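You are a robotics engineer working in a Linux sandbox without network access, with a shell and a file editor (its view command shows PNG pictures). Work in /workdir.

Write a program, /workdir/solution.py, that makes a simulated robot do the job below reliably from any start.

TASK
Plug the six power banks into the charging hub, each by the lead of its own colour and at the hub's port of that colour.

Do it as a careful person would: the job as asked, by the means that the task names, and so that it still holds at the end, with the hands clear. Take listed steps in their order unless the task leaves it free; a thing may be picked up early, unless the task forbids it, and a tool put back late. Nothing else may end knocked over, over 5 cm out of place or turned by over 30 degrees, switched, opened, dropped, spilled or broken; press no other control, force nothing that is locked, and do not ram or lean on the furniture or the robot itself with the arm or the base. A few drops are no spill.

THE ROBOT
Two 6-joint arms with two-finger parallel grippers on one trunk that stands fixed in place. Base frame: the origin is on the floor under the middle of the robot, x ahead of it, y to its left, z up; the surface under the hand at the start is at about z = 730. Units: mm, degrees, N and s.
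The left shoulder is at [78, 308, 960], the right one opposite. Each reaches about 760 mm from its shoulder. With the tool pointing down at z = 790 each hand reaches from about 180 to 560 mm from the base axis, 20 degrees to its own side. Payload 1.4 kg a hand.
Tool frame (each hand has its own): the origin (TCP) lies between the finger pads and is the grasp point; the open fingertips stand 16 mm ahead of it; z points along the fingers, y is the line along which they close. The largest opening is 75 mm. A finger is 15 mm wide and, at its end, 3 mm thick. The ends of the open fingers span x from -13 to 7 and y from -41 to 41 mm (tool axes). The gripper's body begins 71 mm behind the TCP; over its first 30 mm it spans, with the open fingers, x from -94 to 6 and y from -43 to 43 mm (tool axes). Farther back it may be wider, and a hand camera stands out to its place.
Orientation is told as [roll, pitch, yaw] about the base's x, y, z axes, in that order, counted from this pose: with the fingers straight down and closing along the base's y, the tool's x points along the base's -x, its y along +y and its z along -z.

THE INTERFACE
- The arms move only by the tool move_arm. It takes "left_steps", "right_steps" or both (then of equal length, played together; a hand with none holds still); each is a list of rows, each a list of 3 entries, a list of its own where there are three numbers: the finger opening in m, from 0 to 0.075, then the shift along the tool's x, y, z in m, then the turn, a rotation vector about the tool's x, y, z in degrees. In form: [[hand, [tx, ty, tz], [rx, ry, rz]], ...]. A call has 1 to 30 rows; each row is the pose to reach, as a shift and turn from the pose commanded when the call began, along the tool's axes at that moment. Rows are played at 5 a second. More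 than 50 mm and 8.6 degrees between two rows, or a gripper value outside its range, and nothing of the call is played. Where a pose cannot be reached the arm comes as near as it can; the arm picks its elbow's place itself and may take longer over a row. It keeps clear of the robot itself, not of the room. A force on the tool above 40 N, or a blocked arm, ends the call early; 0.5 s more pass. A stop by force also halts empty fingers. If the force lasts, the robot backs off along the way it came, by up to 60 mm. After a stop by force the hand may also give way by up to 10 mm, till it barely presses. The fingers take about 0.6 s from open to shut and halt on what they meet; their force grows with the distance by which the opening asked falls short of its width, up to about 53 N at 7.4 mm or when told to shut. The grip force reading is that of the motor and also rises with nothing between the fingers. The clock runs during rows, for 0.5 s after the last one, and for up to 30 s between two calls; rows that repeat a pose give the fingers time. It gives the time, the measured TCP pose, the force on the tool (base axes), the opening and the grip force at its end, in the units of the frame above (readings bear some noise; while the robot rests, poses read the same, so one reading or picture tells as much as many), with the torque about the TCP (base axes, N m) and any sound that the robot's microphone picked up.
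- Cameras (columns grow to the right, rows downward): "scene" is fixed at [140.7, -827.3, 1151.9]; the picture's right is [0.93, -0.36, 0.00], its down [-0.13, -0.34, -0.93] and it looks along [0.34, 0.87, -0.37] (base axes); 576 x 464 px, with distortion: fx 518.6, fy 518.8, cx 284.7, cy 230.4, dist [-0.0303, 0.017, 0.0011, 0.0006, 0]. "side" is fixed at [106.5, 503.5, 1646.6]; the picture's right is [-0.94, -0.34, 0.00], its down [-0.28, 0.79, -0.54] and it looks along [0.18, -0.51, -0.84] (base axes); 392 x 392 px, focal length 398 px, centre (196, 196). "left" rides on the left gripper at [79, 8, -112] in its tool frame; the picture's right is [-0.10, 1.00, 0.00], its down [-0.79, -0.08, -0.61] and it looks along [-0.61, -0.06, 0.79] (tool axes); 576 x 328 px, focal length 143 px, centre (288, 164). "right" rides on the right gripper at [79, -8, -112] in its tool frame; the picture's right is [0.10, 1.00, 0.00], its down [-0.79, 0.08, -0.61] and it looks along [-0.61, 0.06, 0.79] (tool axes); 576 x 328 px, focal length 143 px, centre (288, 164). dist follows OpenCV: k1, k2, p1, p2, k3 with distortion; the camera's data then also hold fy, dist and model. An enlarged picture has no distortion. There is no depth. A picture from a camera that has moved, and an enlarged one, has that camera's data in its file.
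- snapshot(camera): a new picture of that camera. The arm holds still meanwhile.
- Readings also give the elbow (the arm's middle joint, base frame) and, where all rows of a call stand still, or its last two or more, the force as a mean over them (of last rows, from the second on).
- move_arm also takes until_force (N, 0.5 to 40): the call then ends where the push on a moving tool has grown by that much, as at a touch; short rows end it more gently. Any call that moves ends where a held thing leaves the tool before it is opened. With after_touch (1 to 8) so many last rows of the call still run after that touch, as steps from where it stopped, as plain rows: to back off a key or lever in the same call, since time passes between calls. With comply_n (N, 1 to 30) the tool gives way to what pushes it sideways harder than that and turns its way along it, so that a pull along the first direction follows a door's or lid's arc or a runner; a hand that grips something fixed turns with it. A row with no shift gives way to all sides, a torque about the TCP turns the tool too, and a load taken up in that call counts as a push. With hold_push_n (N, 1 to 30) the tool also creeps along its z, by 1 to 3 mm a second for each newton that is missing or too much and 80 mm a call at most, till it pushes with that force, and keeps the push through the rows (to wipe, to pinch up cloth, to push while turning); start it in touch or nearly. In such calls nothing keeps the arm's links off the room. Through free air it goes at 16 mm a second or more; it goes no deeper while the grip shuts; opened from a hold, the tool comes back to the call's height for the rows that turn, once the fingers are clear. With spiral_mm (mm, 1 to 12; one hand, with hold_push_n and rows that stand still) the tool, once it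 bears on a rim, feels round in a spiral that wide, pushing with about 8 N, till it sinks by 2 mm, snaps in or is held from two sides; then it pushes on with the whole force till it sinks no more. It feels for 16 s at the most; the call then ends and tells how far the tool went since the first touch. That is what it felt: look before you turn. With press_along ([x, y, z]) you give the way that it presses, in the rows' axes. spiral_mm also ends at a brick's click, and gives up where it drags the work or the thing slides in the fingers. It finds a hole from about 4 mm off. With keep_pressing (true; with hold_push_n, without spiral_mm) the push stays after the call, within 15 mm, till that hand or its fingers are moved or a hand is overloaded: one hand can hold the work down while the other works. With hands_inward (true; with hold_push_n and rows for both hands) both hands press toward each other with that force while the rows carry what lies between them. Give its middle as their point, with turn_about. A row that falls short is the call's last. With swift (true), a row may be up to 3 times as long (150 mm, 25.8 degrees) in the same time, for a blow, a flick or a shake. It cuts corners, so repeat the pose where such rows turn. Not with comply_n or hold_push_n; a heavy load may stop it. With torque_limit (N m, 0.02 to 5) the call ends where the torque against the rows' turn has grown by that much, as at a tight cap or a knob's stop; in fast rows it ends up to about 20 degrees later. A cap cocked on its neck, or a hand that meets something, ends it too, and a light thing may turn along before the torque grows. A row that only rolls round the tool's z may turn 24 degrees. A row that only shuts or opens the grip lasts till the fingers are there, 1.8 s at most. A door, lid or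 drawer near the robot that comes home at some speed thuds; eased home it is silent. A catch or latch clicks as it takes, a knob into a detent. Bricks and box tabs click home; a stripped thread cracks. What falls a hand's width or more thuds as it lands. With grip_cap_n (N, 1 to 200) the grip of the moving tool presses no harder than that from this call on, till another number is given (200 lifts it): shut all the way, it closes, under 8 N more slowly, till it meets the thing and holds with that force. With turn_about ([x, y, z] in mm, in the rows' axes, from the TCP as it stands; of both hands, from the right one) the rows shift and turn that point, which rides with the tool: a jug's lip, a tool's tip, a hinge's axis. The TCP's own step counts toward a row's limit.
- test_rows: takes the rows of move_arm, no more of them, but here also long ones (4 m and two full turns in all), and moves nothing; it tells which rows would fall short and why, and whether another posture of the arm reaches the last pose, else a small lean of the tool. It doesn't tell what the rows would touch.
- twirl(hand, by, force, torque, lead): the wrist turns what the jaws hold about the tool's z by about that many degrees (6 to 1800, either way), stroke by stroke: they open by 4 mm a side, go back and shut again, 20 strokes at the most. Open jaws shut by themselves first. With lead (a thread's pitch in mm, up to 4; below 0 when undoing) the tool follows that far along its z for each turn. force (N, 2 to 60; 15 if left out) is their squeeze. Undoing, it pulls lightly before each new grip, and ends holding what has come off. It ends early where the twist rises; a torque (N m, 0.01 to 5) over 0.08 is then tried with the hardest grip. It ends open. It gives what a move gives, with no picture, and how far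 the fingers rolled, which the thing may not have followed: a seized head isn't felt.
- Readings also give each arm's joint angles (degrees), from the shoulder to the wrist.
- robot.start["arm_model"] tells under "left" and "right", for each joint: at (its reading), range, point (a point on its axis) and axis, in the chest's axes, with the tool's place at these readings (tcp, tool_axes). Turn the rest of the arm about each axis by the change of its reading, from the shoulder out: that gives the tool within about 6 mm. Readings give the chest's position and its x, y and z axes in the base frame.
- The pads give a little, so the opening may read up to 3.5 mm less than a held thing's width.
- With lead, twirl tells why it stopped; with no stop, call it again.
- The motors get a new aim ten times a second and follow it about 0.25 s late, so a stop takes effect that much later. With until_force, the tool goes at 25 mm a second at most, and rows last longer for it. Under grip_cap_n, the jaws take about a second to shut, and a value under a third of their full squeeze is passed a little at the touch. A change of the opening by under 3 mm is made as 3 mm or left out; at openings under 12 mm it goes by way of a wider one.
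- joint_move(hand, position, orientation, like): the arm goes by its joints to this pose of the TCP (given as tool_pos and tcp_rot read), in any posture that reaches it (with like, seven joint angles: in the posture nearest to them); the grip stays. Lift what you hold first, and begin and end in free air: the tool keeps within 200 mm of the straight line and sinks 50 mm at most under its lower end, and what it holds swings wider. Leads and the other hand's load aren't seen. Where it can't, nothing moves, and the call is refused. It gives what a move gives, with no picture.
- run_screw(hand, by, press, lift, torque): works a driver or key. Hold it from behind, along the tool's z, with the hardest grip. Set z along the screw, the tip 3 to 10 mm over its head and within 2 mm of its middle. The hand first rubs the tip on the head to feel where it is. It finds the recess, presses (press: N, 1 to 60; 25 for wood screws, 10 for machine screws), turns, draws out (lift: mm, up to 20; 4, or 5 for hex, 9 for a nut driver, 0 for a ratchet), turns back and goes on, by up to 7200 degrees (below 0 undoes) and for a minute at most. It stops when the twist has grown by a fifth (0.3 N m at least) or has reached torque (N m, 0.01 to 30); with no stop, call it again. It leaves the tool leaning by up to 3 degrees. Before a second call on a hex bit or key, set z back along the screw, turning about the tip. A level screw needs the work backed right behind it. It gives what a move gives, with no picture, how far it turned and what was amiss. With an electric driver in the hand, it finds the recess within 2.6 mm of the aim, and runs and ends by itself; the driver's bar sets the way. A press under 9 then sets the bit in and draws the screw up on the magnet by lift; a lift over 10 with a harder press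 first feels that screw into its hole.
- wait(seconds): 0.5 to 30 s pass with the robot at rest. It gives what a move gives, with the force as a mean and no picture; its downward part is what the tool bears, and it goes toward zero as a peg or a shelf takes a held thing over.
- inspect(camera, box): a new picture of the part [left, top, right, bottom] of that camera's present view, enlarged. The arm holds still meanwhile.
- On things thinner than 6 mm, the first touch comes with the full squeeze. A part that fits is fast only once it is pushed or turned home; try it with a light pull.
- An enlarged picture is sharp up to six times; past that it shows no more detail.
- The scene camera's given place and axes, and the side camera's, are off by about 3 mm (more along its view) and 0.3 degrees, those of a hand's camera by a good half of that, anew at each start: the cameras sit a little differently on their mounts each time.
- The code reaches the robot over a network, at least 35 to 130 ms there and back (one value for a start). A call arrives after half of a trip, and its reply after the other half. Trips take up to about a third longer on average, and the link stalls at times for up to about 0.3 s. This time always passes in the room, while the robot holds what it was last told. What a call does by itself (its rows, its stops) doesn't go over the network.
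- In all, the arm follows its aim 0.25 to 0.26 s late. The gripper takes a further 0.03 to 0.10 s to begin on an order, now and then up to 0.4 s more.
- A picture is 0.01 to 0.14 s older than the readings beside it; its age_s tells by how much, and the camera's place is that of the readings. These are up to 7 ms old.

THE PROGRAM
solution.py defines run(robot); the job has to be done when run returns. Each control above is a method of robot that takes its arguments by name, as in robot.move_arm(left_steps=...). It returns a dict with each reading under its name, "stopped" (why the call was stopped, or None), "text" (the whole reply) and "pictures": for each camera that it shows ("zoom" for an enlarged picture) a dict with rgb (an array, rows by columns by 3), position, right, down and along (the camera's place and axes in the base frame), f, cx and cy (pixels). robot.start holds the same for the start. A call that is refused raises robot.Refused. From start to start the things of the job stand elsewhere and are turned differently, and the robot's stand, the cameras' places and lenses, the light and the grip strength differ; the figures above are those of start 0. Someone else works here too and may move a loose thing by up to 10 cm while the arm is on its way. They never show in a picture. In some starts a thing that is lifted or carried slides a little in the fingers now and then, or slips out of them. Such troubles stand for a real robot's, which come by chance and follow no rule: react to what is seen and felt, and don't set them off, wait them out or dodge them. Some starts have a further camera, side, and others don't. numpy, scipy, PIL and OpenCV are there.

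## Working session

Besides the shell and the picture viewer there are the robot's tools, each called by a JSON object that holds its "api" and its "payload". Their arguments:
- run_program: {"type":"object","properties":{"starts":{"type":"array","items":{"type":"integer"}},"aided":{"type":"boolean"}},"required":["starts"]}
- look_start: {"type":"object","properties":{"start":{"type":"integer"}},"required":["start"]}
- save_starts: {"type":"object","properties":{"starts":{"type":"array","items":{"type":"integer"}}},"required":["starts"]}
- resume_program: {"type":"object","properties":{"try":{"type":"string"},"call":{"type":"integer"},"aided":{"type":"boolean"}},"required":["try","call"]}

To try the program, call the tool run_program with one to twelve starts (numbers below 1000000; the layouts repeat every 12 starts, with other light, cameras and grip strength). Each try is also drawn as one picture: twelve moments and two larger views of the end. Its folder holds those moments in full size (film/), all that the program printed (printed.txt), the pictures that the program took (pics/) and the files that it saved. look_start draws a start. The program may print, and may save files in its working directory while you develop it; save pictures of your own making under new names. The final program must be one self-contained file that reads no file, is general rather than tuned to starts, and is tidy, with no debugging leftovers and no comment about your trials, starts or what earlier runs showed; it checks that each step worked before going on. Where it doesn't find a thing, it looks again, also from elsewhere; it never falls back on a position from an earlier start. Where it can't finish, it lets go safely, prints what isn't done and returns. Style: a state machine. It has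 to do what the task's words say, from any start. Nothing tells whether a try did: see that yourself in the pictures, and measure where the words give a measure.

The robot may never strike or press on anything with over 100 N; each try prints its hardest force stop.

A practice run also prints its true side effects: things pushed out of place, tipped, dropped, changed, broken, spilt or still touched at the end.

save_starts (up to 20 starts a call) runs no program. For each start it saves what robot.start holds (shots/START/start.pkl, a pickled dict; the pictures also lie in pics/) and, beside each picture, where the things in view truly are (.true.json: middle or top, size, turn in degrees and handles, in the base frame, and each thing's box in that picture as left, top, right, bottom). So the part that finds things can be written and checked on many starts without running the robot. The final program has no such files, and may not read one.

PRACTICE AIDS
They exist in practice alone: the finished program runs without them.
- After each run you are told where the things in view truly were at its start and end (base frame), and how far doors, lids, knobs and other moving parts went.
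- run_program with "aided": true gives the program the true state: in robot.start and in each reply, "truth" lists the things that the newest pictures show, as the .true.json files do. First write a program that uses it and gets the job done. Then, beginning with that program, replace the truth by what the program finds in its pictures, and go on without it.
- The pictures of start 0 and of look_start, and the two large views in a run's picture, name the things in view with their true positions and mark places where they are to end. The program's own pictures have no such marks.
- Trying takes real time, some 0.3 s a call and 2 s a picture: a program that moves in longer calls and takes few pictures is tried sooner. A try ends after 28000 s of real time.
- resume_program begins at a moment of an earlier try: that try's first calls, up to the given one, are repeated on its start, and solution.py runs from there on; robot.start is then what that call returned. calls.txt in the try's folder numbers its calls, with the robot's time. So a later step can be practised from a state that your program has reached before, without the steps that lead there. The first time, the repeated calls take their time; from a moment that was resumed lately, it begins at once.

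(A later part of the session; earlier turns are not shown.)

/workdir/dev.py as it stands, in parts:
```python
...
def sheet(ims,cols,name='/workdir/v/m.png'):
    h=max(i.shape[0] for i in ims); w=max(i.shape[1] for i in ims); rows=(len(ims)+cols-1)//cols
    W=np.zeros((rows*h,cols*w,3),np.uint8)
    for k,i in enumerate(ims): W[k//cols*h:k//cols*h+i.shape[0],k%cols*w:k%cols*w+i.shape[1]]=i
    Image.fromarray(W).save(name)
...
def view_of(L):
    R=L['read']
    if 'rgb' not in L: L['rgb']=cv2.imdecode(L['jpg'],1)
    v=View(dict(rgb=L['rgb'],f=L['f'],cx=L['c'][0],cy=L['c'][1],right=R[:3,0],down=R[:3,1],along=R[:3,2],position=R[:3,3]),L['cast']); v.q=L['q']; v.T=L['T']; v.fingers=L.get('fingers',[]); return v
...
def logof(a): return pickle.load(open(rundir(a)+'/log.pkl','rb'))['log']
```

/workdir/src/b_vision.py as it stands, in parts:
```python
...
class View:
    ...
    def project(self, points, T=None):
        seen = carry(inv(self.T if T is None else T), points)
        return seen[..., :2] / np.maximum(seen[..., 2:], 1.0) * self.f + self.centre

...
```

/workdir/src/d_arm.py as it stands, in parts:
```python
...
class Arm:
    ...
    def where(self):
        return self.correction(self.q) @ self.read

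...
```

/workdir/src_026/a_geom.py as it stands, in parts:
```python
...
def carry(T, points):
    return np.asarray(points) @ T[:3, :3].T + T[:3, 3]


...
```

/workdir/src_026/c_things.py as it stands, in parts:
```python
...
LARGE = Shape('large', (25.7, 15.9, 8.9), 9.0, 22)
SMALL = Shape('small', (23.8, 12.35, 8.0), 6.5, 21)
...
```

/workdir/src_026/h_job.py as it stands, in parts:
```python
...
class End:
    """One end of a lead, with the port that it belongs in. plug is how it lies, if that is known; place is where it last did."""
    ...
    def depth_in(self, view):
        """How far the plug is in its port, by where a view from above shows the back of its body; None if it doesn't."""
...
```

```bash
cd /workdir && cat mk.py dry.py e20.py e16.py e22.py; ls
```

```text
# python mk.py [final] [max=N] [res=rundir:call] [X.py]
import sys,glob,pickle,base64
s=''.join(open(f).read() for f in sorted(glob.glob('/workdir/src/[a-y]_*.py')))
if 'final' in sys.argv:
    s=''.join(l for l in s.splitlines(True) if not l.rstrip().endswith('#D'))
else:
    s+=open('/workdir/z_log.py').read()
    for a in sys.argv[1:]:
        if a.startswith('max='): s+='MAXCALLS=%s\n'%a[4:]
        elif a.startswith('res='):
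            d,c=a[4:].split(':'); C=pickle.load(open(glob.glob('/workdir/runs/%s*/check.pkl'%d)[0],'rb'))
            s+='RESUME=(%s,"%s")\n'%(c,base64.b64encode(C[int(c)]).decode())
        else: s+=open(a).read()
compile(s,'solution.py','exec'); open('/workdir/solution.py','w').write(s)
# dry run of the state machine on logged pictures, to catch exceptions
import dev,collections,traceback
from dev import *
L=logof('023_start3'); seen=collections.Counter()
dev.LOG=L; dev.dbg=lambda *a:None; dev.mark=lambda *a:''
class Stop(Exception): pass
def cp(job,state):
    seen[state.__name__]+=1
    if sum(seen.values())>N[0]: raise Stop
dev.checkpoint=cp
def play(s,aims,may_stall=False):
    s.aim=s.read=aims[-1]; s.q=s.chain.solve(s.read,s.q)[0]; s.snapped=True
    s.gap=s.opening or (2 if J.tug and J.end and NOW[0] else J.grasp.width-1 if J.grasp else 0)
NOW=[0]
def look(s,target,zoom):
    cam=(s.where()@s.mount)[:3,3]
    i=min(POOL,key=lambda i:norm(L[i]['T'][:3,3]-cam)+30*abs(L[i]['f']/143-zoom)); v=view_of(L[i]); v.n=i; return v
Arm.play=play; Arm.look=look; Arm.register=lambda *a,**k:True
_p=Job.pinch
def pinch(s):
    NOW[0]=1
    try: return _p(s)
    finally: NOW[0]=0
Job.pinch=pinch
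import builtins; dev.print=lambda *a:seen.update(['T:'+a[0].split(':')[-1][:28]])
for POOL,seated,n in ((range(8,22),'',25),(range(144,151),'brpy',40),(range(192,198),'brpyo',25)):
    r=Fake(3); r.Refused=KeyError; J=Job(r); N=[sum(seen.values())+n]
    for a in J.arms: a.station=L[20]['station']
    J.arm=J.arms[1]
    for port,c,b in zip(HUB_PORTS,(3,4,0,5,2,1),(220,-175,265,-265,175,-220)):
        p=End(c,LARGE,port),End(c,SMALL,b); p[0].partner,p[1].partner=p[::-1]; J.ends+=p
        for e in p: e.seated=COLOURS[c][0] in seated
    J.reviewed=len(seated)<5
    try: J.run(J.scan)
    except Stop: pass
    except Exception: traceback.print_exc()
print(dict(seen))
# compact story of a run: one line for each study
import sys,glob,re
for d in sorted(glob.glob('/workdir/runs/%s*'%sys.argv[1])):
    print('==',d[-10:]); line=''; n=0
    for l in open(d+'/out.txt').read().split('\n'):
        w=l.split()
        if not w: continue
        pic=(re.findall(r'#\d+',l) or [''])[-1]
        if l.startswith('> study'): line+='\n%s %s%s'%(w[-2],w[2][0],w[3][0].upper()); n=0
        elif l.startswith('  study'): m=re.findall(r'-?[\d.]+',l); line+=' (%.0f,%.0f,%.0f) t%s%s'%(float(m[0]),float(m[1]),float(m[5]),m[6],pic)
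        elif l.startswith('> trace'): line+='\n%s %s%s trace'%(w[-2],w[2][0],w[3][0].upper())
        elif l.startswith('  awk'): line+=' awk'+w[1]
        elif l.startswith('  tug'): m=re.findall(r'-?[\d.]+',l); line+=' %s src(%.0f,%.0f) at(%.0f,%.0f) by(%.0f,%.0f) c%.1f'%(w[1][0].upper(),*map(float,m[:7]))+pic
        elif l.startswith('  pinch'): line+=' p'+w[1]
        elif l.startswith('choose') and len(w[1])>1: line+='\n'+w[1]
        elif l.startswith('  lost'): line+=' lost'+pic
        elif l.startswith('  grasp'):
            m=re.search(r'array\(\[(-?[\d.]+).*float64\((-?[\d.]+)',l)
            line+=' '+w[1][0].upper()+(' firm' if not m else ' at%.0f/%.0f'%(float(m[1]),float(m[2])))+''.join(' %s%s'%(k[:2],w[w.index(k)+1]) for k in('sweep','cost','snag','shove') if float(w[w.index(k)+1])>.9)+(' drop' if 'drop' in l else '')
        elif l.startswith('  lying'): n+=1; last='ly%dx%s%s'%(n,w[1],pic)
        elif l.startswith('  gap'): line+=' '+last+' g'+w[1]; n=0
        elif l.startswith('  tip'): n+=1; tip=l[l.index('[')+1:].split()[0]
        elif l.startswith('> offer'): n=0
        elif l.startswith('  go'): line+=' go%d%s'%(n,'s' if 'stuck' in l else ''); n=0
        elif l.startswith('  F '): line+=' F%s>%s'%(w[1],tip); n=0
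        elif l.startswith('  BAD'): line+=' BAD'
        elif l.startswith('   !'): line+=' !'+('blk' if 'blocked' in l else 'force' if 'force' in l else 'left' if 'left the' in l else '')+(w[-1] if w[-1]!='None' else '')
        elif l.startswith('TROUBLE'): line+=(' '+last if 'where it' in l and n else '')+' T:'+l[8:40]; n=0
        elif l.startswith('review'): line+='\nreview '+' '.join(k+('%.1f'%sorted(map(float,v.split()))[len(v.split())//2] if v.split() else '-') for k,v in re.findall(r'(\w\w)\[(.*?)\]',l))
        elif l.startswith(('real','MAX','Trace','> finish')): line+='\n'+l
    print(line)
# e16.py RUN:idx,idx ... full pictures, rotated, with plug outline and port mark
from dev import *
ims=[]; C={}
for a in sys.argv[1:]:
  r,ii=a.split(':')
  if r not in C: C={r:logof(r)}
  for i in ii.split(','):
    L=C[r][int(i)]; v=view_of(L); v.rgb=(255*(v.rgb/255.)**.7).astype(np.uint8)
    if 'plug' in L:
        shape=SMALL if L.get('shape')=='small' else LARGE
        im=draw(v,L['plug'],[Part(shape.body,2)],(),1,True).copy()
    else: im=v.rgb[::-1,::-1].copy()
    cv2.putText(im,r[9:]+':'+i+' '+L['tag'],(2,14),0,.5,(255,255,255)); ims.append(im)
sheet(ims,3 if len(ims)>4 else 2)
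# e22.py RUN:idx:x,y[,z][:halfwidth mm] ... crops round a station point
from dev import *
ims=[];C={}
for a in sys.argv[1:]:
    r,ii,xy,*w=a.split(':'); w=float(w[0]) if w else 90
    if r not in C: C={r:logof(r)}
    p=np.array(([*map(float,xy.split(','))]+[4])[:3])
    for i in ii.split(','):
        l=C[r][int(i)]; v=view_of(l); c=v.project(p); k=int(w*v.f/norm(p-v.T[:3,3]))
        im=cv2.getRectSubPix((255*(v.rgb/255.)**.75).astype(np.uint8),(2*k,int(1.5*k)),tuple(map(float,c)))[::-1,::-1]
        im=cv2.resize(im,(400,300),interpolation=cv2.INTER_CUBIC); cv2.putText(im,r[9:]+':'+i+' '+l['tag'],(2,14),0,.5,(255,255,255)); ims.append(im)
sheet(ims,4 if len(ims)!=6 else 3)
ba.pkl
core.py
dev.py
dry.py
e1.py
e10.py
e11.py
e12.py
e13.py
e14.py
e15.py
e16.py
e17.py
e18.py
e19.py
e2.py
e20.py
e21.py
e22.py
e23.py
e24.py
e25.py
e3.py
e4.py
e5.py
e6.py
e7.py
e8.py
e9.py
fitlib.py
held020.pkl
hue.py
last.sh
lib0.py
mk.py
mk.sh
mkres.py
mont.py
pics
plot.py
pnp.pkl
r1.py
runs
shots
solution.py
src
src_020
src_023
src_026
src_old
start0
t1.py
t10.py
t11.py
t2.py
t3.py
t4.py
t5.py
t6.py
t7.py
t8.py
t9.py
v
vis0.py
x1.py
x2.py
x3.py
z_log.py
```

```bash
cd /workdir && cat e23.py z_log.py dev.py && python e23.py && python e20.py 026
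```

```text
# ortho mosaics of the initial tables
from dev import *
ims=[]
for n in range(12):
    L=pickle.load(open('/workdir/runs/014_start%d/log.pkl'%n,'rb'))['log']
    x,y=np.mgrid[30:-380:-1.5,340:-400:-1.5]; P=np.stack([x,y,0*x+3],-1)
    out=np.zeros(x.shape+(3,),np.uint8); best=np.full(x.shape,1e9)
    for l in L:
        if l['tag'] not in('table',): continue
        v=view_of(l); px=v.project(P).astype(np.float32)
        im=cv2.remap((255*(v.rgb/255.)**.7).astype(np.uint8),px,None,cv2.INTER_LINEAR)
        ok=(px[...,0]>0)&(px[...,0]<575)&(px[...,1]>0)&(px[...,1]<327)
        d=np.where(ok,norm(P-v.T[:3,3],axis=-1),1e9)
        m=d<best; out[m]=im[m]; best[m]=d[m]
    cv2.putText(out,str(n),(2,14),0,.6,(255,255,255)); ims.append(out)
sheet(ims,3)


import pickle, time, traceback, zlib
LOG=[]; CALLS=[0]; CHECK={}; NOW=[0,'']
np.set_printoptions(suppress=True,precision=1,linewidth=170,formatter={'float_kind':lambda v:'%.1f'%v})
_f=open('out.txt','w')
def dbg(*a): print(*a,file=_f,flush=True)
_look=Arm.look
def look(self,target,zoom):
    v=_look(self,target,zoom); v.n=len(LOG)
    LOG.append(dict(side=self.side,jpg=cv2.imencode('.png',v.rgb)[1],f=v.f,c=v.centre,read=v.read,q=v.q,T=v.T,cast=self.cast,tag=NOW[1],offsets=self.offsets.copy(),station=self.station.copy(),hand=self.read,gap=self.gap,fingers=v.fingers,t=NOW[0]))
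    return v
Arm.look=look
_reg=Arm.register
def register(self,view,*a,**k):
    ok=_reg(self,view,*a,**k); LOG[view.n].update(T=view.T,reg=ok); return ok
Arm.register=register
def mark(v,plug):
    LOG[v.n].update(plug=plug.T,shape=plug.shape.name,colour=plug.colour,T=v.T); return '#%d'%v.n
class Spy:
    def __init__(s,r): s.r=r; s.start=r.start; s.Refused=r.Refused
    def __getattr__(s,n):
        def call(**k):
            CALLS[0]+=1; r=getattr(s.r,n)(**k); NOW[0]=r.get('t',NOW[0])
            if r.get('heard') or r.get('stopped'): dbg('   !',r.get('t'),r.get('stopped'),r.get('heard'))
            if CALLS[0]>MAXCALLS: raise SystemExit
            return r
        return call
class _P(pickle.Pickler):
    def persistent_id(s,o):
        if isinstance(o,Spy): return 'robot'
        if o is LARGE: return 'L'
        if o is SMALL: return 'S'
        if isinstance(o,Part): return 'part'
        if isinstance(o,type) and o.__name__ in('Job','Arm','Chain','View','Station','End','Plug','Plan','Grasp','Tug'): return 'c'+o.__name__
        if isinstance(o,View) and getattr(o,'n',None) is not None: return 'view'
        if isinstance(o,Plan) and o is not s.keep[0] and o is not s.keep[1]: return 'view'
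def checkpoint(job,state):
    import io
    NOW[1]=state.__name__
    if state.__name__ in('scan','study','trace','offer','review','finish'): dbg('>',state.__name__,job.end.name if job.end and state.__name__ in('study','trace') else '','@%d %.0fs'%(CALLS[0],NOW[0]))
    if state.__name__ in('scan','study','trace','offer','review'):
        b=io.BytesIO(); lens=[(a.lens.hue,a.lens.purity,a.lens.light,a.lens.tinted,a.lens.rgb) for a in job.arms]
        for a in job.arms: a.lens.hue=a.lens.purity=a.lens.light=a.lens.tinted=a.lens.rgb=None
        P=_P(b); P.keep=(job.plan,job.end and job.end.plug and job.end.plug.plan); P.dump((job,state.__name__)); CHECK[CALLS[0]]=zlib.compress(b.getvalue(),1)
def run(robot):
    import io,base64
    t0=time.time(); spy=Spy(robot); state=None
    try:
        if RESUME:
            class U(pickle.Unpickler):
                def persistent_load(s,i): return spy if i=='robot' else LARGE if i=='L' else SMALL if i=='S' else globals()[i[1:]] if i[0]=='c' else None
            job,name=U(io.BytesIO(zlib.decompress(base64.b64decode(RESUME[1])))).load(); state=getattr(job,name); CALLS[0]=RESUME[0]
            st=job.station; st.parts=hub_parts(st.hub_colours)+[p for c,y in st.bank_ports.items() for p in bank_parts(y,c)]
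        else: job=Job(spy)
        (EXPERIMENT or Job.run)(job,state)
    except SystemExit: dbg('MAXCALLS')
    except Exception: dbg(traceback.format_exc()); print('CRASH',traceback.format_exc()[-400:])
    finally:
        dbg('real %.0fs cpu %.0fs calls %d sim %.0f'%(time.time()-t0,time.process_time(),CALLS[0],NOW[0]))
        pickle.dump(dict(log=LOG),open('log.pkl','wb')); pickle.dump(CHECK,open('check.pkl','wb'))
RESUME=None; MAXCALLS=4000; EXPERIMENT=None
import pickle,glob,time,json,sys
dbg=print
from PIL import Image
for f in sorted(glob.glob('/workdir/src/[a-y]_*.py')): exec(compile(open(f).read(),f,'exec'))
np.set_printoptions(suppress=True,linewidth=170,precision=2)
def draw(view, T, parts, edges=(), scale=2, flip=True):
    im = cv2.resize(view.rgb, None, fx=scale, fy=scale, interpolation=cv2.INTER_CUBIC)
    P = lambda u: tuple(int(round(v)) for v in (u + 0.5) * scale - 0.5)
    for p in parts:
        got = p.outline(view, T, 0.5)
        if got:
            for u in got[1]: cv2.circle(im, P(u), 0, (255, 255, 255), -1)
    for e in edges:
        if e.view is view:
            for u, r in zip(e.pixels, e.misfit(T)): cv2.circle(im, P(u), 2 if scale>1.5 else 1, (0, 255, 255) if abs(r) < 0.8 else (255, 0, 255), -1)
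    return im[::-1, ::-1] if flip else im
def sheet(ims,cols,name='/workdir/v/m.png'):
    h=max(i.shape[0] for i in ims); w=max(i.shape[1] for i in ims); rows=(len(ims)+cols-1)//cols
    W=np.zeros((rows*h,cols*w,3),np.uint8)
    for k,i in enumerate(ims): W[k//cols*h:k//cols*h+i.shape[0],k%cols*w:k%cols*w+i.shape[1]]=i
    Image.fromarray(W).save(name)
def lastrun(n=1): return sorted(glob.glob('/workdir/runs/*'))[-n]
def view_of(L):
    R=L['read']
    if 'rgb' not in L: L['rgb']=cv2.imdecode(L['jpg'],1)
    v=View(dict(rgb=L['rgb'],f=L['f'],cx=L['c'][0],cy=L['c'][1],right=R[:3,0],down=R[:3,1],along=R[:3,2],position=R[:3,3]),L['cast']); v.q=L['q']; v.T=L['T']; v.fingers=L.get('fingers',[]); return v
class Fake:
    def __init__(s,n): s.start=pickle.load(open(f'/workdir/shots/{n%12}/start.pkl','rb'))

PAL=np.array([[255,0,0],[255,130,0],[255,255,0],[0,200,0],[0,80,255],[200,0,255],[30,30,30],[150,150,150]],np.uint8)
def rundir(a): return sorted(glob.glob('/workdir/runs/%s*'%a))[0]
def logof(a): return pickle.load(open(rundir(a)+'/log.pkl','rb'))['log']
== 026_start0

brygpo
@27 bL (-58,53,-16) t1.45#13 R firm ly2x0.84#16 g14.7 go1 !snap F22>8.8
@56 bS (-44,97,-31) t1.34#24 R firm ly2x0.86#27 g11.3 go1 !snap F21>6.3
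rygpo
@86 rL (-79,144,62) t1.52#36 R firm ly2x0.86#39 g14.7 go1 !snap F22>8.4
@114 rS (-58,113,53) t1.52#47 L firm ly2x0.81#50 g11.3 go4 !snap F21>8.2
ygpo
@156 yL (-78,-39,-10) t1.39#64 R firm sw25 co1.6 sh8 ly6x0.80#71 g15.0 BAD
@187 yS (-114,-78,-8) t1.37#76 R firm sw5 co4.7 sn15 ly6x0.89#83 g0.0 T:the fingers shut to 0 mm on it
gypo
@217 gL (-92,-231,3) t1.23#88 R firm ly2x0.86#91 g15.0 go1 !snap F22>8.4
@245 gS (-104,-251,-55) t1.39#99 R firm drop ly2x0.89#102 g11.3
@264 gS (-104,182,58) t1.45#105 L firm co2.6 ly2x0.89#108 g11.3 go1 F21>0.4 go1 !snap F21>6.7
ypo
@315 yL (-116,-18,3) t1.45#125 R firm sn14 ly2x0.91#128 g14.7 go1 !snap F22>8.8
@344 yS (-55,-95,5) t1.46#136 R firm ly5x0.80#142 g11.3 BAD
@372 yS (-112,120,10) t1.45#147 R firm co2.6 sn26 ly2x0.82#150 g13.3 T:the fingers shut to 13 mm on it
@388 yS (-111,119,10) t1.41#154 R firm co3.2 sn26 ly2x0.84#157 g13.3 T:the fingers shut to 13 mm on it
@404 yS (-110,118,10) t1.39#161 R firm co3.7 sn25 ly2x0.74#164 g13.3 T:the fingers shut to 13 mm on it
pyo
@423 pL (-130,-176,-22) t1.25#169 R firm ly2x0.91#172 g14.7 go1 !snap F22>8.5
@452 pS (-106,-136,-72) t1.17#180 R firm ly2x0.86#183 g11.3 go4 F21>0.5 go1 !snap F21>6.6
oy
@503 oL (-59,235,28) t1.37#201 awk17.7
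@507 oL trace L src(-59,235) at(-228,147) by(-52,-30) c-2.1#203 p1.6
@521 oL (-102,227,25) t1.38#207 R firm co3.1 sn18 ly3x0.91#211 g14.7 go1 !snap F22>8.4
@555 oS (-105,240,64) t1.42#219 R firm ly2x0.83#222 g11.3 go1 !snap F21>7.3
@584 yS (-108,120,11) t1.39#230 awk10.4
@587 yS trace R src(-108,120) at(-141,4) by(-39,-10) c-2.5#232 p1.6
@601 yS (-106,114,29) t1.12#236 R firm co5.6 sn26 ly1x0.30#238 T:it is not where it was seen
@611 yS (-106,114,29) t1.09#241 R firm co5.5 sn26 ly2x0.60#244 T:it is not where it was seen
@625 yS (-106,114,30) t1.09#247 R firm co5.6 sn25 ly1x0.32#249 T:it is not where it was seen
@635 yS (-106,114,29) t1.08#252 awk9.5
@638 yS trace R src(-106,114) at(-130,-3) by(-28,-28) c-1.8#254 p1.8
@652 yS (-102,94,36) t1.16#258 R firm co7.6 sn24 ly2x0.82#261 g11.5 go2 !snap F21>7.0
review gL-0.4 gS0.0 bL-1.0 bS-0.5 rL-0.4 rS-0.5 pL0.3 pS2.1 yL-0.2 yS-0.2 oL0.1 oS1.3 ly2x0.82#261 g11.3 F21>4.7 F25>5.2 !blk F29>-10.2 !force T:the left arm was stopped: stoppe
@751 rS (-115,252,-180) t1.00#301 L at6/180 co4.2 sn16 sh5 drop ly2x0.28#304 T:it is not where it was seen
@765 rS lost#307
@768 rS trace L src(-64,272) at(-142,255) by(-69,-40) c-1.0#313 p0.0 T:the fingers shut to 0 mm on its 
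@791 rS (-22,259,-0) t0.93#317 awk6.4
@794 rS trace L src(-22,259) at(-131,255) by(-69,-40) c-0.9#319 p11.5 T:the fingers shut to 12 mm on its
@807 rS (-68,243,-179) t0.94#323 awk36.4
@810 rS trace T:no hand can get at it
@818 rS lost#328
@821 rS trace L src(-58,276) at(-149,247) by(-39,-10) c-0.4#334 p1.4 !left T:the left arm was stopped: stoppe
@845 rS (-42,303,24) t0.96#338 L firm sw40 co2.9 sh12 ly1x0.44#340 T:it is not where it was seen
review gL0.3 gS0.3 bL-0.7 bS0.0 rL-0.2 rS- pL-0.2 pS2.3 yL-0.7 yS0.0 oL-0.4 oS1.5
> finish  @881 1106s
real 1378s cpu 58s calls 883 sim 1109
== 026_start3

ypbrgo
@24 yS (-33,-54,15) t1.18#12 L firm sn17 ly5x0.89#18 g11.2 go6 !snap F21>7.2
@70 yL (-44,-1,-46) t1.31#31 L firm ly2x0.76#34 g14.7 go3 !snap F22>9.2
pbrgo
@104 pL (-86,-160,13) t1.25#45 R firm ly2x0.91#48 g14.7 go3 !snap F22>9.3
@138 pS (-31,-101,-30) t1.21#58 R firm ly2x0.78#61 g11.2 go2 !snap F21>9.7
brgo
@177 bS (-32,76,7) t1.41#74 R firm ly4x0.81#79 g11.2 go3 F21>0.8 go3 !snap F21>6.9
@231 bL (-16,18,62) t1.40#96 awk2.2
@234 bL trace R src(-16,18) at(-104,-15) by(-80,-139) c1.7#98 p1.1
@248 bL (-57,-138,-52) t1.22#102 R firm ly2x0.82#105 g14.7 go2 !snap F22>8.6
rgo
@287 rL (-47,197,-39) t1.44#118 L firm sn5 ly2x0.91#121 g14.7 go1 !snap F22>8.9
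@316 rS (-92,138,37) t1.56#129 L firm co1.9 ly2x0.83#132 g11.2 go2 !snap F21>8.9
go
@359 gL (-13,-304,-46) t1.43#146 awk0.1
@362 gL trace R src(-13,-304) at(-138,-159) by(-113,-113) c1.2#148 p1.3
@378 gL (-70,-256,-58) t1.26#153 R firm sw30 co5.4 sh6 drop ly6x0.66#160 g15.0
@413 gL (-135,-61,-10) t1.08#165 L firm sn20 ly1x0.39#167 T:it is not where it was seen
go
@431 gL lost#173
@434 gL trace R src(-176,-61) at(-173,-136) by(-28,28) c-2.6#179 p1.1
@458 gL (-116,-55,-20) t1.14#183 L firm co4.1 sn35 ly5x0.84#189 g16.3 BAD
@495 gL (-156,-31,60) t1.07#196 R firm sn22 drop ly4x0.59#201 T:it is not where it was seen
og
@521 oL (-119,244,23) t1.50#207 L firm drop ly2x0.91#210 g14.7
@540 oL (-109,26,-30) t1.49#213 R firm co2.5 sn13 ly2x0.89#216 g14.7 go2 !snap F22>9.2
@573 oS (-134,247,77) t1.54#225 L firm drop ly2x0.84#228 g11.2
@594 oS (-171,-188,-112) t0.98#231 L firm drop ly1x0.35#233 T:it is not where it was seen
@606 oS (-167,-184,-111) t0.98#236 L firm drop ly1x0.36#238 T:it is not where it was seen
@618 oS (-168,-183,-112) t0.98#241 L firm sw15 drop ly1x0.37#243 T:it is not where it was seen
@630 oS (-167,-184,-112) t0.98#246 R at-3/180 co3.0 drop ly2x0.92#249 g7.0 T:the fingers shut to 7 mm on it
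go
@653 gL lost#256
@656 gL trace R src(-147,-13) at(-128,-185) by(28,-28) c-2.0#262 p1.3
@690 gL (-156,-24,49) t1.28#271 L firm sn24 ly6x0.93#278 g7.9 T:the fingers shut to 8 mm on it
go
@721 gL lost#285
@724 gL trace R src(-152,-13) at(-138,-185) by(10,-39) c-2.2#291 p1.1
@759 gL (-157,-22,39) t1.38#300 L firm sn23 ly3x0.76#304 g8.1 T:the fingers shut to 8 mm on it
og
@787 oS (-169,-181,-111) t1.00#311 L firm drop ly1x0.42#313 T:it is not where it was seen
go
@805 gL lost#319
@808 gL trace L src(-152,-11) at(-188,-49) by(-58,-16) c1.4#325 p1.8
@862 gL trace R src(-99,-332) at(-62,-272) by(-154,41) c2.9#346 p2.0
@894 gL lost#354 T:it is not where it was seen
og
@912 oS (-187,-176,-122) t1.01#362 awk8.7
@916 oS trace R src(-187,-176) at(-145,-109) by(-160,0) c4.2#364 T:its cable is not where it was se
go
@930 gL lost#370
@933 gL trace R src(-242,-316) at(-171,-282) by(57,57) c-2.5#376 p1.3
@965 gL lost#384 T:it is not where it was seen
go
@972 gS (-235,-34,103) t1.09#387 R firm drop ly1x0.43#389 T:it is not where it was seen
go
@982 gS (-235,-33,101) t1.19#392 R firm sw15 drop ly1x0.83#394 T:it is not where it was seen
go
@992 gS (-234,-36,102) t1.17#397 R firm sw5 drop ly1x0.71#399 T:it is not where it was seen
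go
@1002 gS (-235,-32,102) t1.17#402 awk5.2
@1005 gS trace R src(-235,-32) at(-105,-225) by(28,-28) c-0.2#404 p0.0 T:the fingers shut to 0 mm on its 
go
@1018 gS (-137,-294,-116) t0.97#408 awk5.2
@1021 gS trace L src(-137,-294) at(-235,-49) by(-35,20) c-1.4#410 p7.9 T:the fingers shut to 8 mm on its 
go
@1038 gS (-237,-34,103) t1.13#415 R firm drop ly4x0.34#420 T:it is not where it was seen
go
@1056 gS (-240,-47,115) t1.19#423 R firm drop ly1x0.44#425 T:it is not where it was seen
og
@1066 oS (-187,-178,-124) t1.02#428 L firm sw15 drop ly1x0.42#430 T:it is not where it was seen
go
@1077 gS (-237,-46,114) t1.48#433 awk8.5
@1080 gS trace L src(-237,-46) at(-131,-66) by(-173,100) c4.8#435 p1.8
@1094 gS (-152,-271,-67) t1.43#439 R firm drop
MAXCALLS
real 1661s cpu 73s calls 1101 sim 1428
== 026_start4

brypog
@29 bL (-32,113,27) t1.33#14 R firm ly2x0.91#17 g14.7 go2 !snap F22>9.3
@60 bS (-51,152,27) t1.34#26 R firm ly2x0.89#29 g11.3 go2 !snap F21>7.2
rypog
@95 rL (-138,144,0) t1.34#40 L firm ly2x0.91#43 g14.7 go3 !snap F22>9.0
@128 rS (-112,109,78) t1.47#53 L firm sw40 co1.6 ly3x0.89#57 g11.3 go1 !snap F21>6.0
ypog
@166 yS (-68,-56,-22) t1.58#68 L firm ly2x0.89#71 g11.3 go1 !snap F21>7.2
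@196 yL (-40,-13,-71) t1.54#79 L firm sw20 co1.2 ly4x0.50#84 g14.7 T:something is in the way of its p
@231 yL (-92,-66,-56) t1.50#91 L firm ly2x0.89#94 g14.7 go4 !snap F22>9.0
pog
@272 pL (-81,-182,21) t1.20#108 R firm ly2x0.86#111 g14.7 go1 !snap F22>8.4
@300 pS (-80,-136,-46) t1.37#119 R firm co1.9 ly6x0.89#126 g11.3 go4 !snap F21>6.9
og
@350 oL (-130,221,-23) t1.56#140 L firm drop ly2x0.91#143 g14.7
@369 oL (-133,87,-13) t1.44#146 R firm ly2x0.84#149 g14.7 go2 !snap F22>9.4
@401 oS (-111,243,59) t1.39#158 L firm drop ly2x0.83#161 g11.3
@422 oS (-146,-180,-55) t1.25#164 R firm ly2x0.77#167 g13.2 T:the fingers shut to 13 mm on it
@438 oS (-147,-182,-57) t1.23#171 R firm ly2x0.77#174 g13.2 T:the fingers shut to 13 mm on it
@454 oS (-150,-184,-59) t1.21#178 R firm ly2x0.69#181 g13.2 T:the fingers shut to 13 mm on it
@470 oS (-150,-186,-61) t1.17#185 R firm sw15 ly2x0.77#188 g13.2 T:the fingers shut to 13 mm on it
go
@487 gL (-138,-253,16) t1.22#192 R firm ly2x0.91#195 g14.7 go10 !snap F22>9.0
@533 gS (-128,-246,-68) t1.43#212 R firm drop ly2x0.89#215 g11.1
@553 gS (-172,192,65) t1.35#218 L firm ly2x0.83#221 g11.3 go2 !snap F21>7.1
@587 oS (-144,-182,-55) t1.27#230 R firm sw20 ly2x0.60#233 g11.1 go2 !snap F21>6.8
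review gL0.3 gS0.5 bL-0.7 bS- rL- rS1.0 pL0.1 pS1.3 yL-0.4 yS0.0 oL-0.4 oS0.3
br
@718 bS trace R src(-10,-180) at(-134,-55) by(-30,52) c4.8#298 p1.3
@768 bS trace R src(-10,-181) at(-132,-51) by(-70,121) c0.4#318 p1.3 !pop
review gL0.3 gS0.3 bL-0.7 bS- rL- rS1.3 pL0.3 pS1.3 yL-0.4 yS0.0 oL-0.4 oS0.3
br
@832 bS (-103,-74,-36) t1.29#346 R firm sw20 co1.3 sh4 ly2x0.72#349 g11.3 go3 !snap F21>7.7
review gL0.6 gS0.3 bL-0.2 bS-0.2 rL-0.7 rS1.0 pL0.3 pS2.1 yL-0.2 yS0.0 oL0.1 oS1.0
> finish  @929 1121s
real 1370s cpu 53s calls 931 sim 1124
== 026_start6

rypbog
@26 rL (-152,93,3) t1.34#13 L firm ly2x0.91#16 g14.8 go1 !snap F22>9.3
@54 rS (-134,34,13) t1.13#24 L firm co5.9 ly2x0.86#27 g11.5 go2 !snap F21>7.1
ypbog
@89 yL (-117,-25,-1) t1.36#38 L firm ly2x0.91#41 g14.8 go2 !snap F22>8.8
@119 yS (-79,-108,-18) t1.50#50 L firm ly2x0.86#53 g11.1 go3 !snap F21>6.8
pbog
@155 pS (-124,-114,22) t1.27#65 R firm ly2x0.86#68 g11.5 go1 !snap F21>6.4
@186 pL (-94,-148,71) t1.10#77 R firm ly2x0.82#80 g14.8 go3 !snap F22>9.2
bog
@223 bL (-35,35,9) t1.44#92 awk1.8
@226 bL trace L src(-35,35) at(-138,23) by(-116,-31) c-2.0#94 p1.5
@242 bL (-131,6,8) t1.35#99 L firm sn14 ly2x0.91#102 g14.8 go4s !snap F22>8.5
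@278 bS (-38,78,-21) t1.36#113 awk0.4
@281 bS trace L src(-38,78) at(-145,104) by(-120,0) c-2.0#115 p1.9
@295 bS (-120,112,-3) t1.24#119 L firm co4.3 sn27 ly3x0.84#123 g11.5 T:it does not come in line with it
@346 bS (-46,-134,-38) t1.33#139 L firm ly4x0.81#144 g11.5 T:something is in the way of its p
@389 bS (-72,-106,-47) t1.22#155 L firm ly4x0.81#160 g11.5 go7 F21>13.3 F25>12.5 F29>22.6
og
@442 oL (-136,236,24) t1.15#178 L firm ly3x0.88#182 g14.8 go3 !snap F22>9.8
@478 oS (-134,247,81) t1.39#192 L firm drop ly2x0.86#195 g11.5
@501 oS (-86,-207,-64) t1.24#198 R firm co1.5 sn15 sh6 ly3x0.83#202 g11.5 go1 !snap F21>6.4
@532 gL (-81,-251,4) t1.30#210 awk6.1
@535 gL trace R src(-81,-251) at(-137,-256) by(-40,0) c-3.2#212 p1.9
@551 gL (-113,-256,-6) t1.43#217 L firm ly2x0.93#220 g14.8 go3s F22>5.4 !snap F26>11.2
@591 gS (-92,-231,-69) t1.42#231 L firm sw35 co4.2 ly2x0.00#234 T:it is not where it was seen
@614 gS (-92,-230,-69) t1.38#237 L firm sw40 co3.8 ly2x0.17#240 T:it is not where it was seen
@636 gS (-92,-230,-69) t1.44#243 awk8.6
@639 gS trace R src(-92,-230) at(-141,-112) by(-52,30) c8.5#245 p1.5
@653 gS (-126,-191,-58) t1.48#249 L firm T:a finger came down on it
@673 gS (-127,-188,-64) t1.51#255 L firm sw20 ly1x0.00#257 T:it is not where it was seen
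@683 gS (-127,-192,-57) t1.17#260 L firm sw5 co1.8 ly2x0.89#263 g11.5 go1 F21>3.9 !snap F25>7.3 !blk T:the left arm was stopped: stoppe
> finish  @720 952s
real 1183s cpu 37s calls 722 sim 955
```

View /workdir/v/m.png

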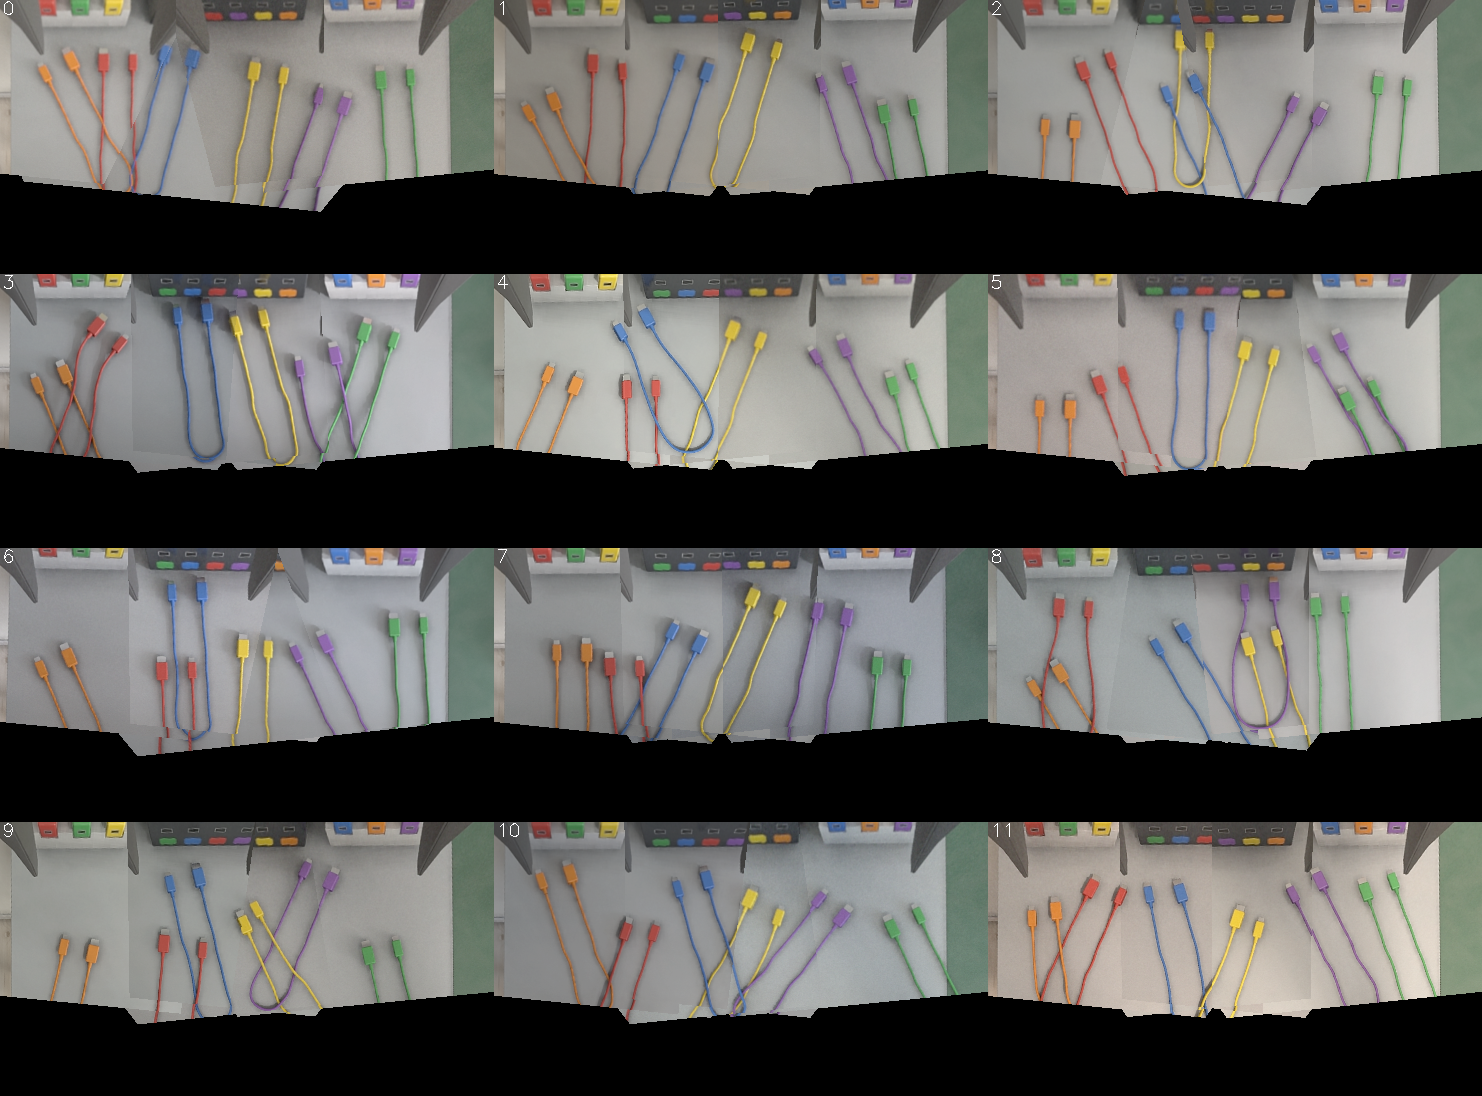

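```bash
cd /workdir && grep -h -B1 "BAD" runs/02[3-6]*/out.txt | grep held; grep -h "^review" runs/026*/out.txt; cat > e26.py <<'E'
# e26.py RUN colour shape port : review views of one port
from dev import *
r=sys.argv[1]; L=logof(r); ims=[]
for a in sys.argv[2:]:
  c,s,p=a.split(','); e=End(int(c),LARGE if s=='L' else SMALL,float(p)); n=0
  for i,l in enumerate(L):
    if l['tag']=='review' and abs(l['f']-429)<10 and abs(l['T'][1,3]-e.port[1])<100 and n<6:
        v=view_of(l); n+=1
        x,y=np.mgrid[25:-65:-.4,45:-45:-.4]; P=np.stack([x,y+e.port[1],0*x+33],-1)
        im=cv2.remap((255*(v.rgb/255.)**.75).astype(np.uint8),v.project(P).astype(np.float32),None,cv2.INTER_LINEAR)
        d=e.depth_in(v); cv2.putText(im,'%d %s reg%s'%(i,None if d is None else round(d-e.shape.seated,1),L[i-1].get('reg')),(2,14),0,.5,(255,255,255)); ims.append(im)
sheet(ims,6)
E
python e26.py 026_start4 4,S,-175 0,L,18; cp v/m.png v/a.png; python e26.py 026_start0 0,S,265; python - <<'E'
from PIL import Image
a=Image.open('/workdir/v/a.png'); b=Image.open('/workdir/v/m.png'); W=Image.new('RGB',(max(a.width,b.width),a.height+b.height)); W.paste(a,(0,0)); W.paste(b,(0,a.height)); W.save('/workdir/v/m.png')
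E
```

```text
  held 0.62 [2.0 -1.5 0.7] [0.1 -10.7 -3.5] gap 11.1 seat [-0.9 -1.5 -1.7 0.1 -11.7 -3.5] #391
  held 0.49 [0.0 -1.0 0.2] [1.7 -7.1 2.2] gap 15.0 seat [-7.3 -1.0 -4.6 2.6 16.3 2.2] #73
  held 0.69 [1.3 -1.1 -1.8] [0.5 -1.1 2.3] gap 11.3 seat [-2.9 -1.1 1.5 -0.1 -15.8 2.4] #144
  held 0.31 [0.0 0.0 0.0] [-0.0 0.0 0.0] gap 16.3 seat [1.6 -0.0 9.9 0.0 -6.4 -0.0] #191
review gL[-0.4 -0.4 0.1] gS[-0.2 0.0] bL[-1.0 -1.0] bS[-0.7 -0.2 -0.5] rL[-0.7 -0.4 -0.4] rS[-0.5 -7.0] pL[0.6 -0.2 0.1 0.3] pS[2.1 1.5 2.1] yL[-0.2 -0.7 -0.2 -0.2] yS[-0.2 -0.5] oL[0.1 -0.7 0.1] oS[1.3 1.0 1.3]
review gL[0.1 0.3] gS[-0.5 0.3] bL[-0.4 -0.7 -1.5] bS[-0.2 0.0] rL[0.1 -0.2 -1.2 -0.7] rS[] pL[0.6 -0.7 -0.2] pS[2.3 2.3] yL[-0.7 -1.0] yS[-0.7 0.3 0.0] oL[-0.4 -0.4 0.1] oS[1.5 1.5 1.3]
review gL[0.3 0.3 0.3 0.3] gS[0.5 0.0 0.5] bL[-0.7 -0.7 -1.0 -1.0] bS[] rL[] rS[1.0 1.0] pL[0.3 0.1 0.1 0.6 0.1] pS[1.3 1.0 1.3 1.5] yL[-0.4 -0.4 -0.4 -0.7 -0.7] yS[0.0 0.0 0.0] oL[-0.4 -0.2 -0.4 -0.4 -0.2] oS[0.3 -0.2 0.3 0.0 0.3]
review gL[0.3 0.8 0.3] gS[0.3 0.0 0.3] bL[-1.0 -0.7] bS[] rL[] rS[1.0 1.3] pL[0.3 -0.2 0.3] pS[1.3 1.0 1.3] yL[-0.4 -0.4 -0.7 -0.4] yS[0.3 0.0 0.0] oL[0.1 -0.4 -0.7] oS[0.3 -0.2 0.3]
review gL[0.3 0.6 0.3 0.6 0.6] gS[0.3 0.3 0.0] bL[-0.2 -0.2] bS[-0.2 1.0 -0.2] rL[-1.0 -0.7 -0.4 -0.7] rS[1.0 1.0] pL[0.3 0.3 0.3 0.6 0.6 0.3] pS[2.1 1.3] yL[0.1 -0.2 -0.4] yS[0.0 -0.2] oL[0.1 -0.4] oS[1.0 -0.2]
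```

View /workdir/v/m.png

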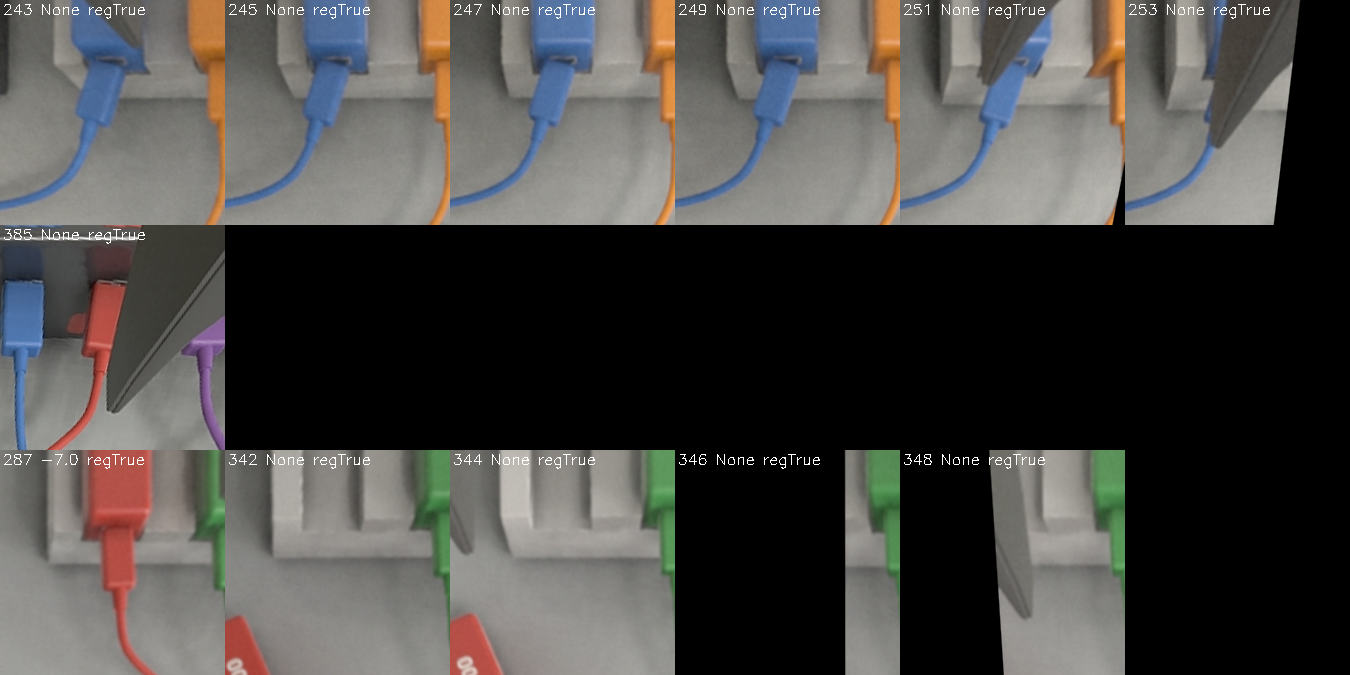

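```bash
cd /workdir && cat > e27.py <<'E'
# e27.py RUN:i-j ... ortho mosaics of the wide views in these ranges
from dev import *
ims=[];C={}
for a in sys.argv[1:]:
    r,ij=a.split(':'); i,j=map(int,ij.split('-'))
    if r not in C: C={r:logof(r)}
    x,y=np.mgrid[30:-380:-1.,340:-400:-1.]; P=np.stack([x,y,0*x+3],-1)
    out=np.zeros(x.shape+(3,),np.uint8); best=np.full(x.shape,1e9)
    for l in C[r][i:j+1]:
        if l['f']>300: continue
        v=view_of(l); px=v.project(P).astype(np.float32)
        im=cv2.remap((255*(v.rgb/255.)**.7).astype(np.uint8),px,None,cv2.INTER_LINEAR)
        fing=np.zeros(v.kind.shape,np.uint8)
        for f in v.fingers: cv2.fillConvexPoly(fing,cv2.convexHull(np.clip(v.project(carry(v.T,f)),-2e4,2e4).astype(np.int32)),1)
        ok=(px[...,0]>0)&(px[...,0]<575)&(px[...,1]>0)&(px[...,1]<327)
        d=np.where(ok,norm(P-v.T[:3,3],axis=-1)+500.*cv2.remap(fing,px,None,cv2.INTER_NEAREST),1e9)
        m=d<best; out[m]=im[m]; best[m]=d[m]
    cv2.putText(out,a[9:],(2,400),0,.6,(255,255,255)); ims.append(out)
sheet(ims,2)
E
python e27.py 026_start4:36-40 026_start4:50-53 026_start4:62-68 026_start4:102-108 026_start4:240-298 026_start4:355-400; ls runs/026_start4*
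```

```text
calls.txt
check.pkl
film
film.png
log.pkl
out.txt
pics
printed.txt
solution.py
```

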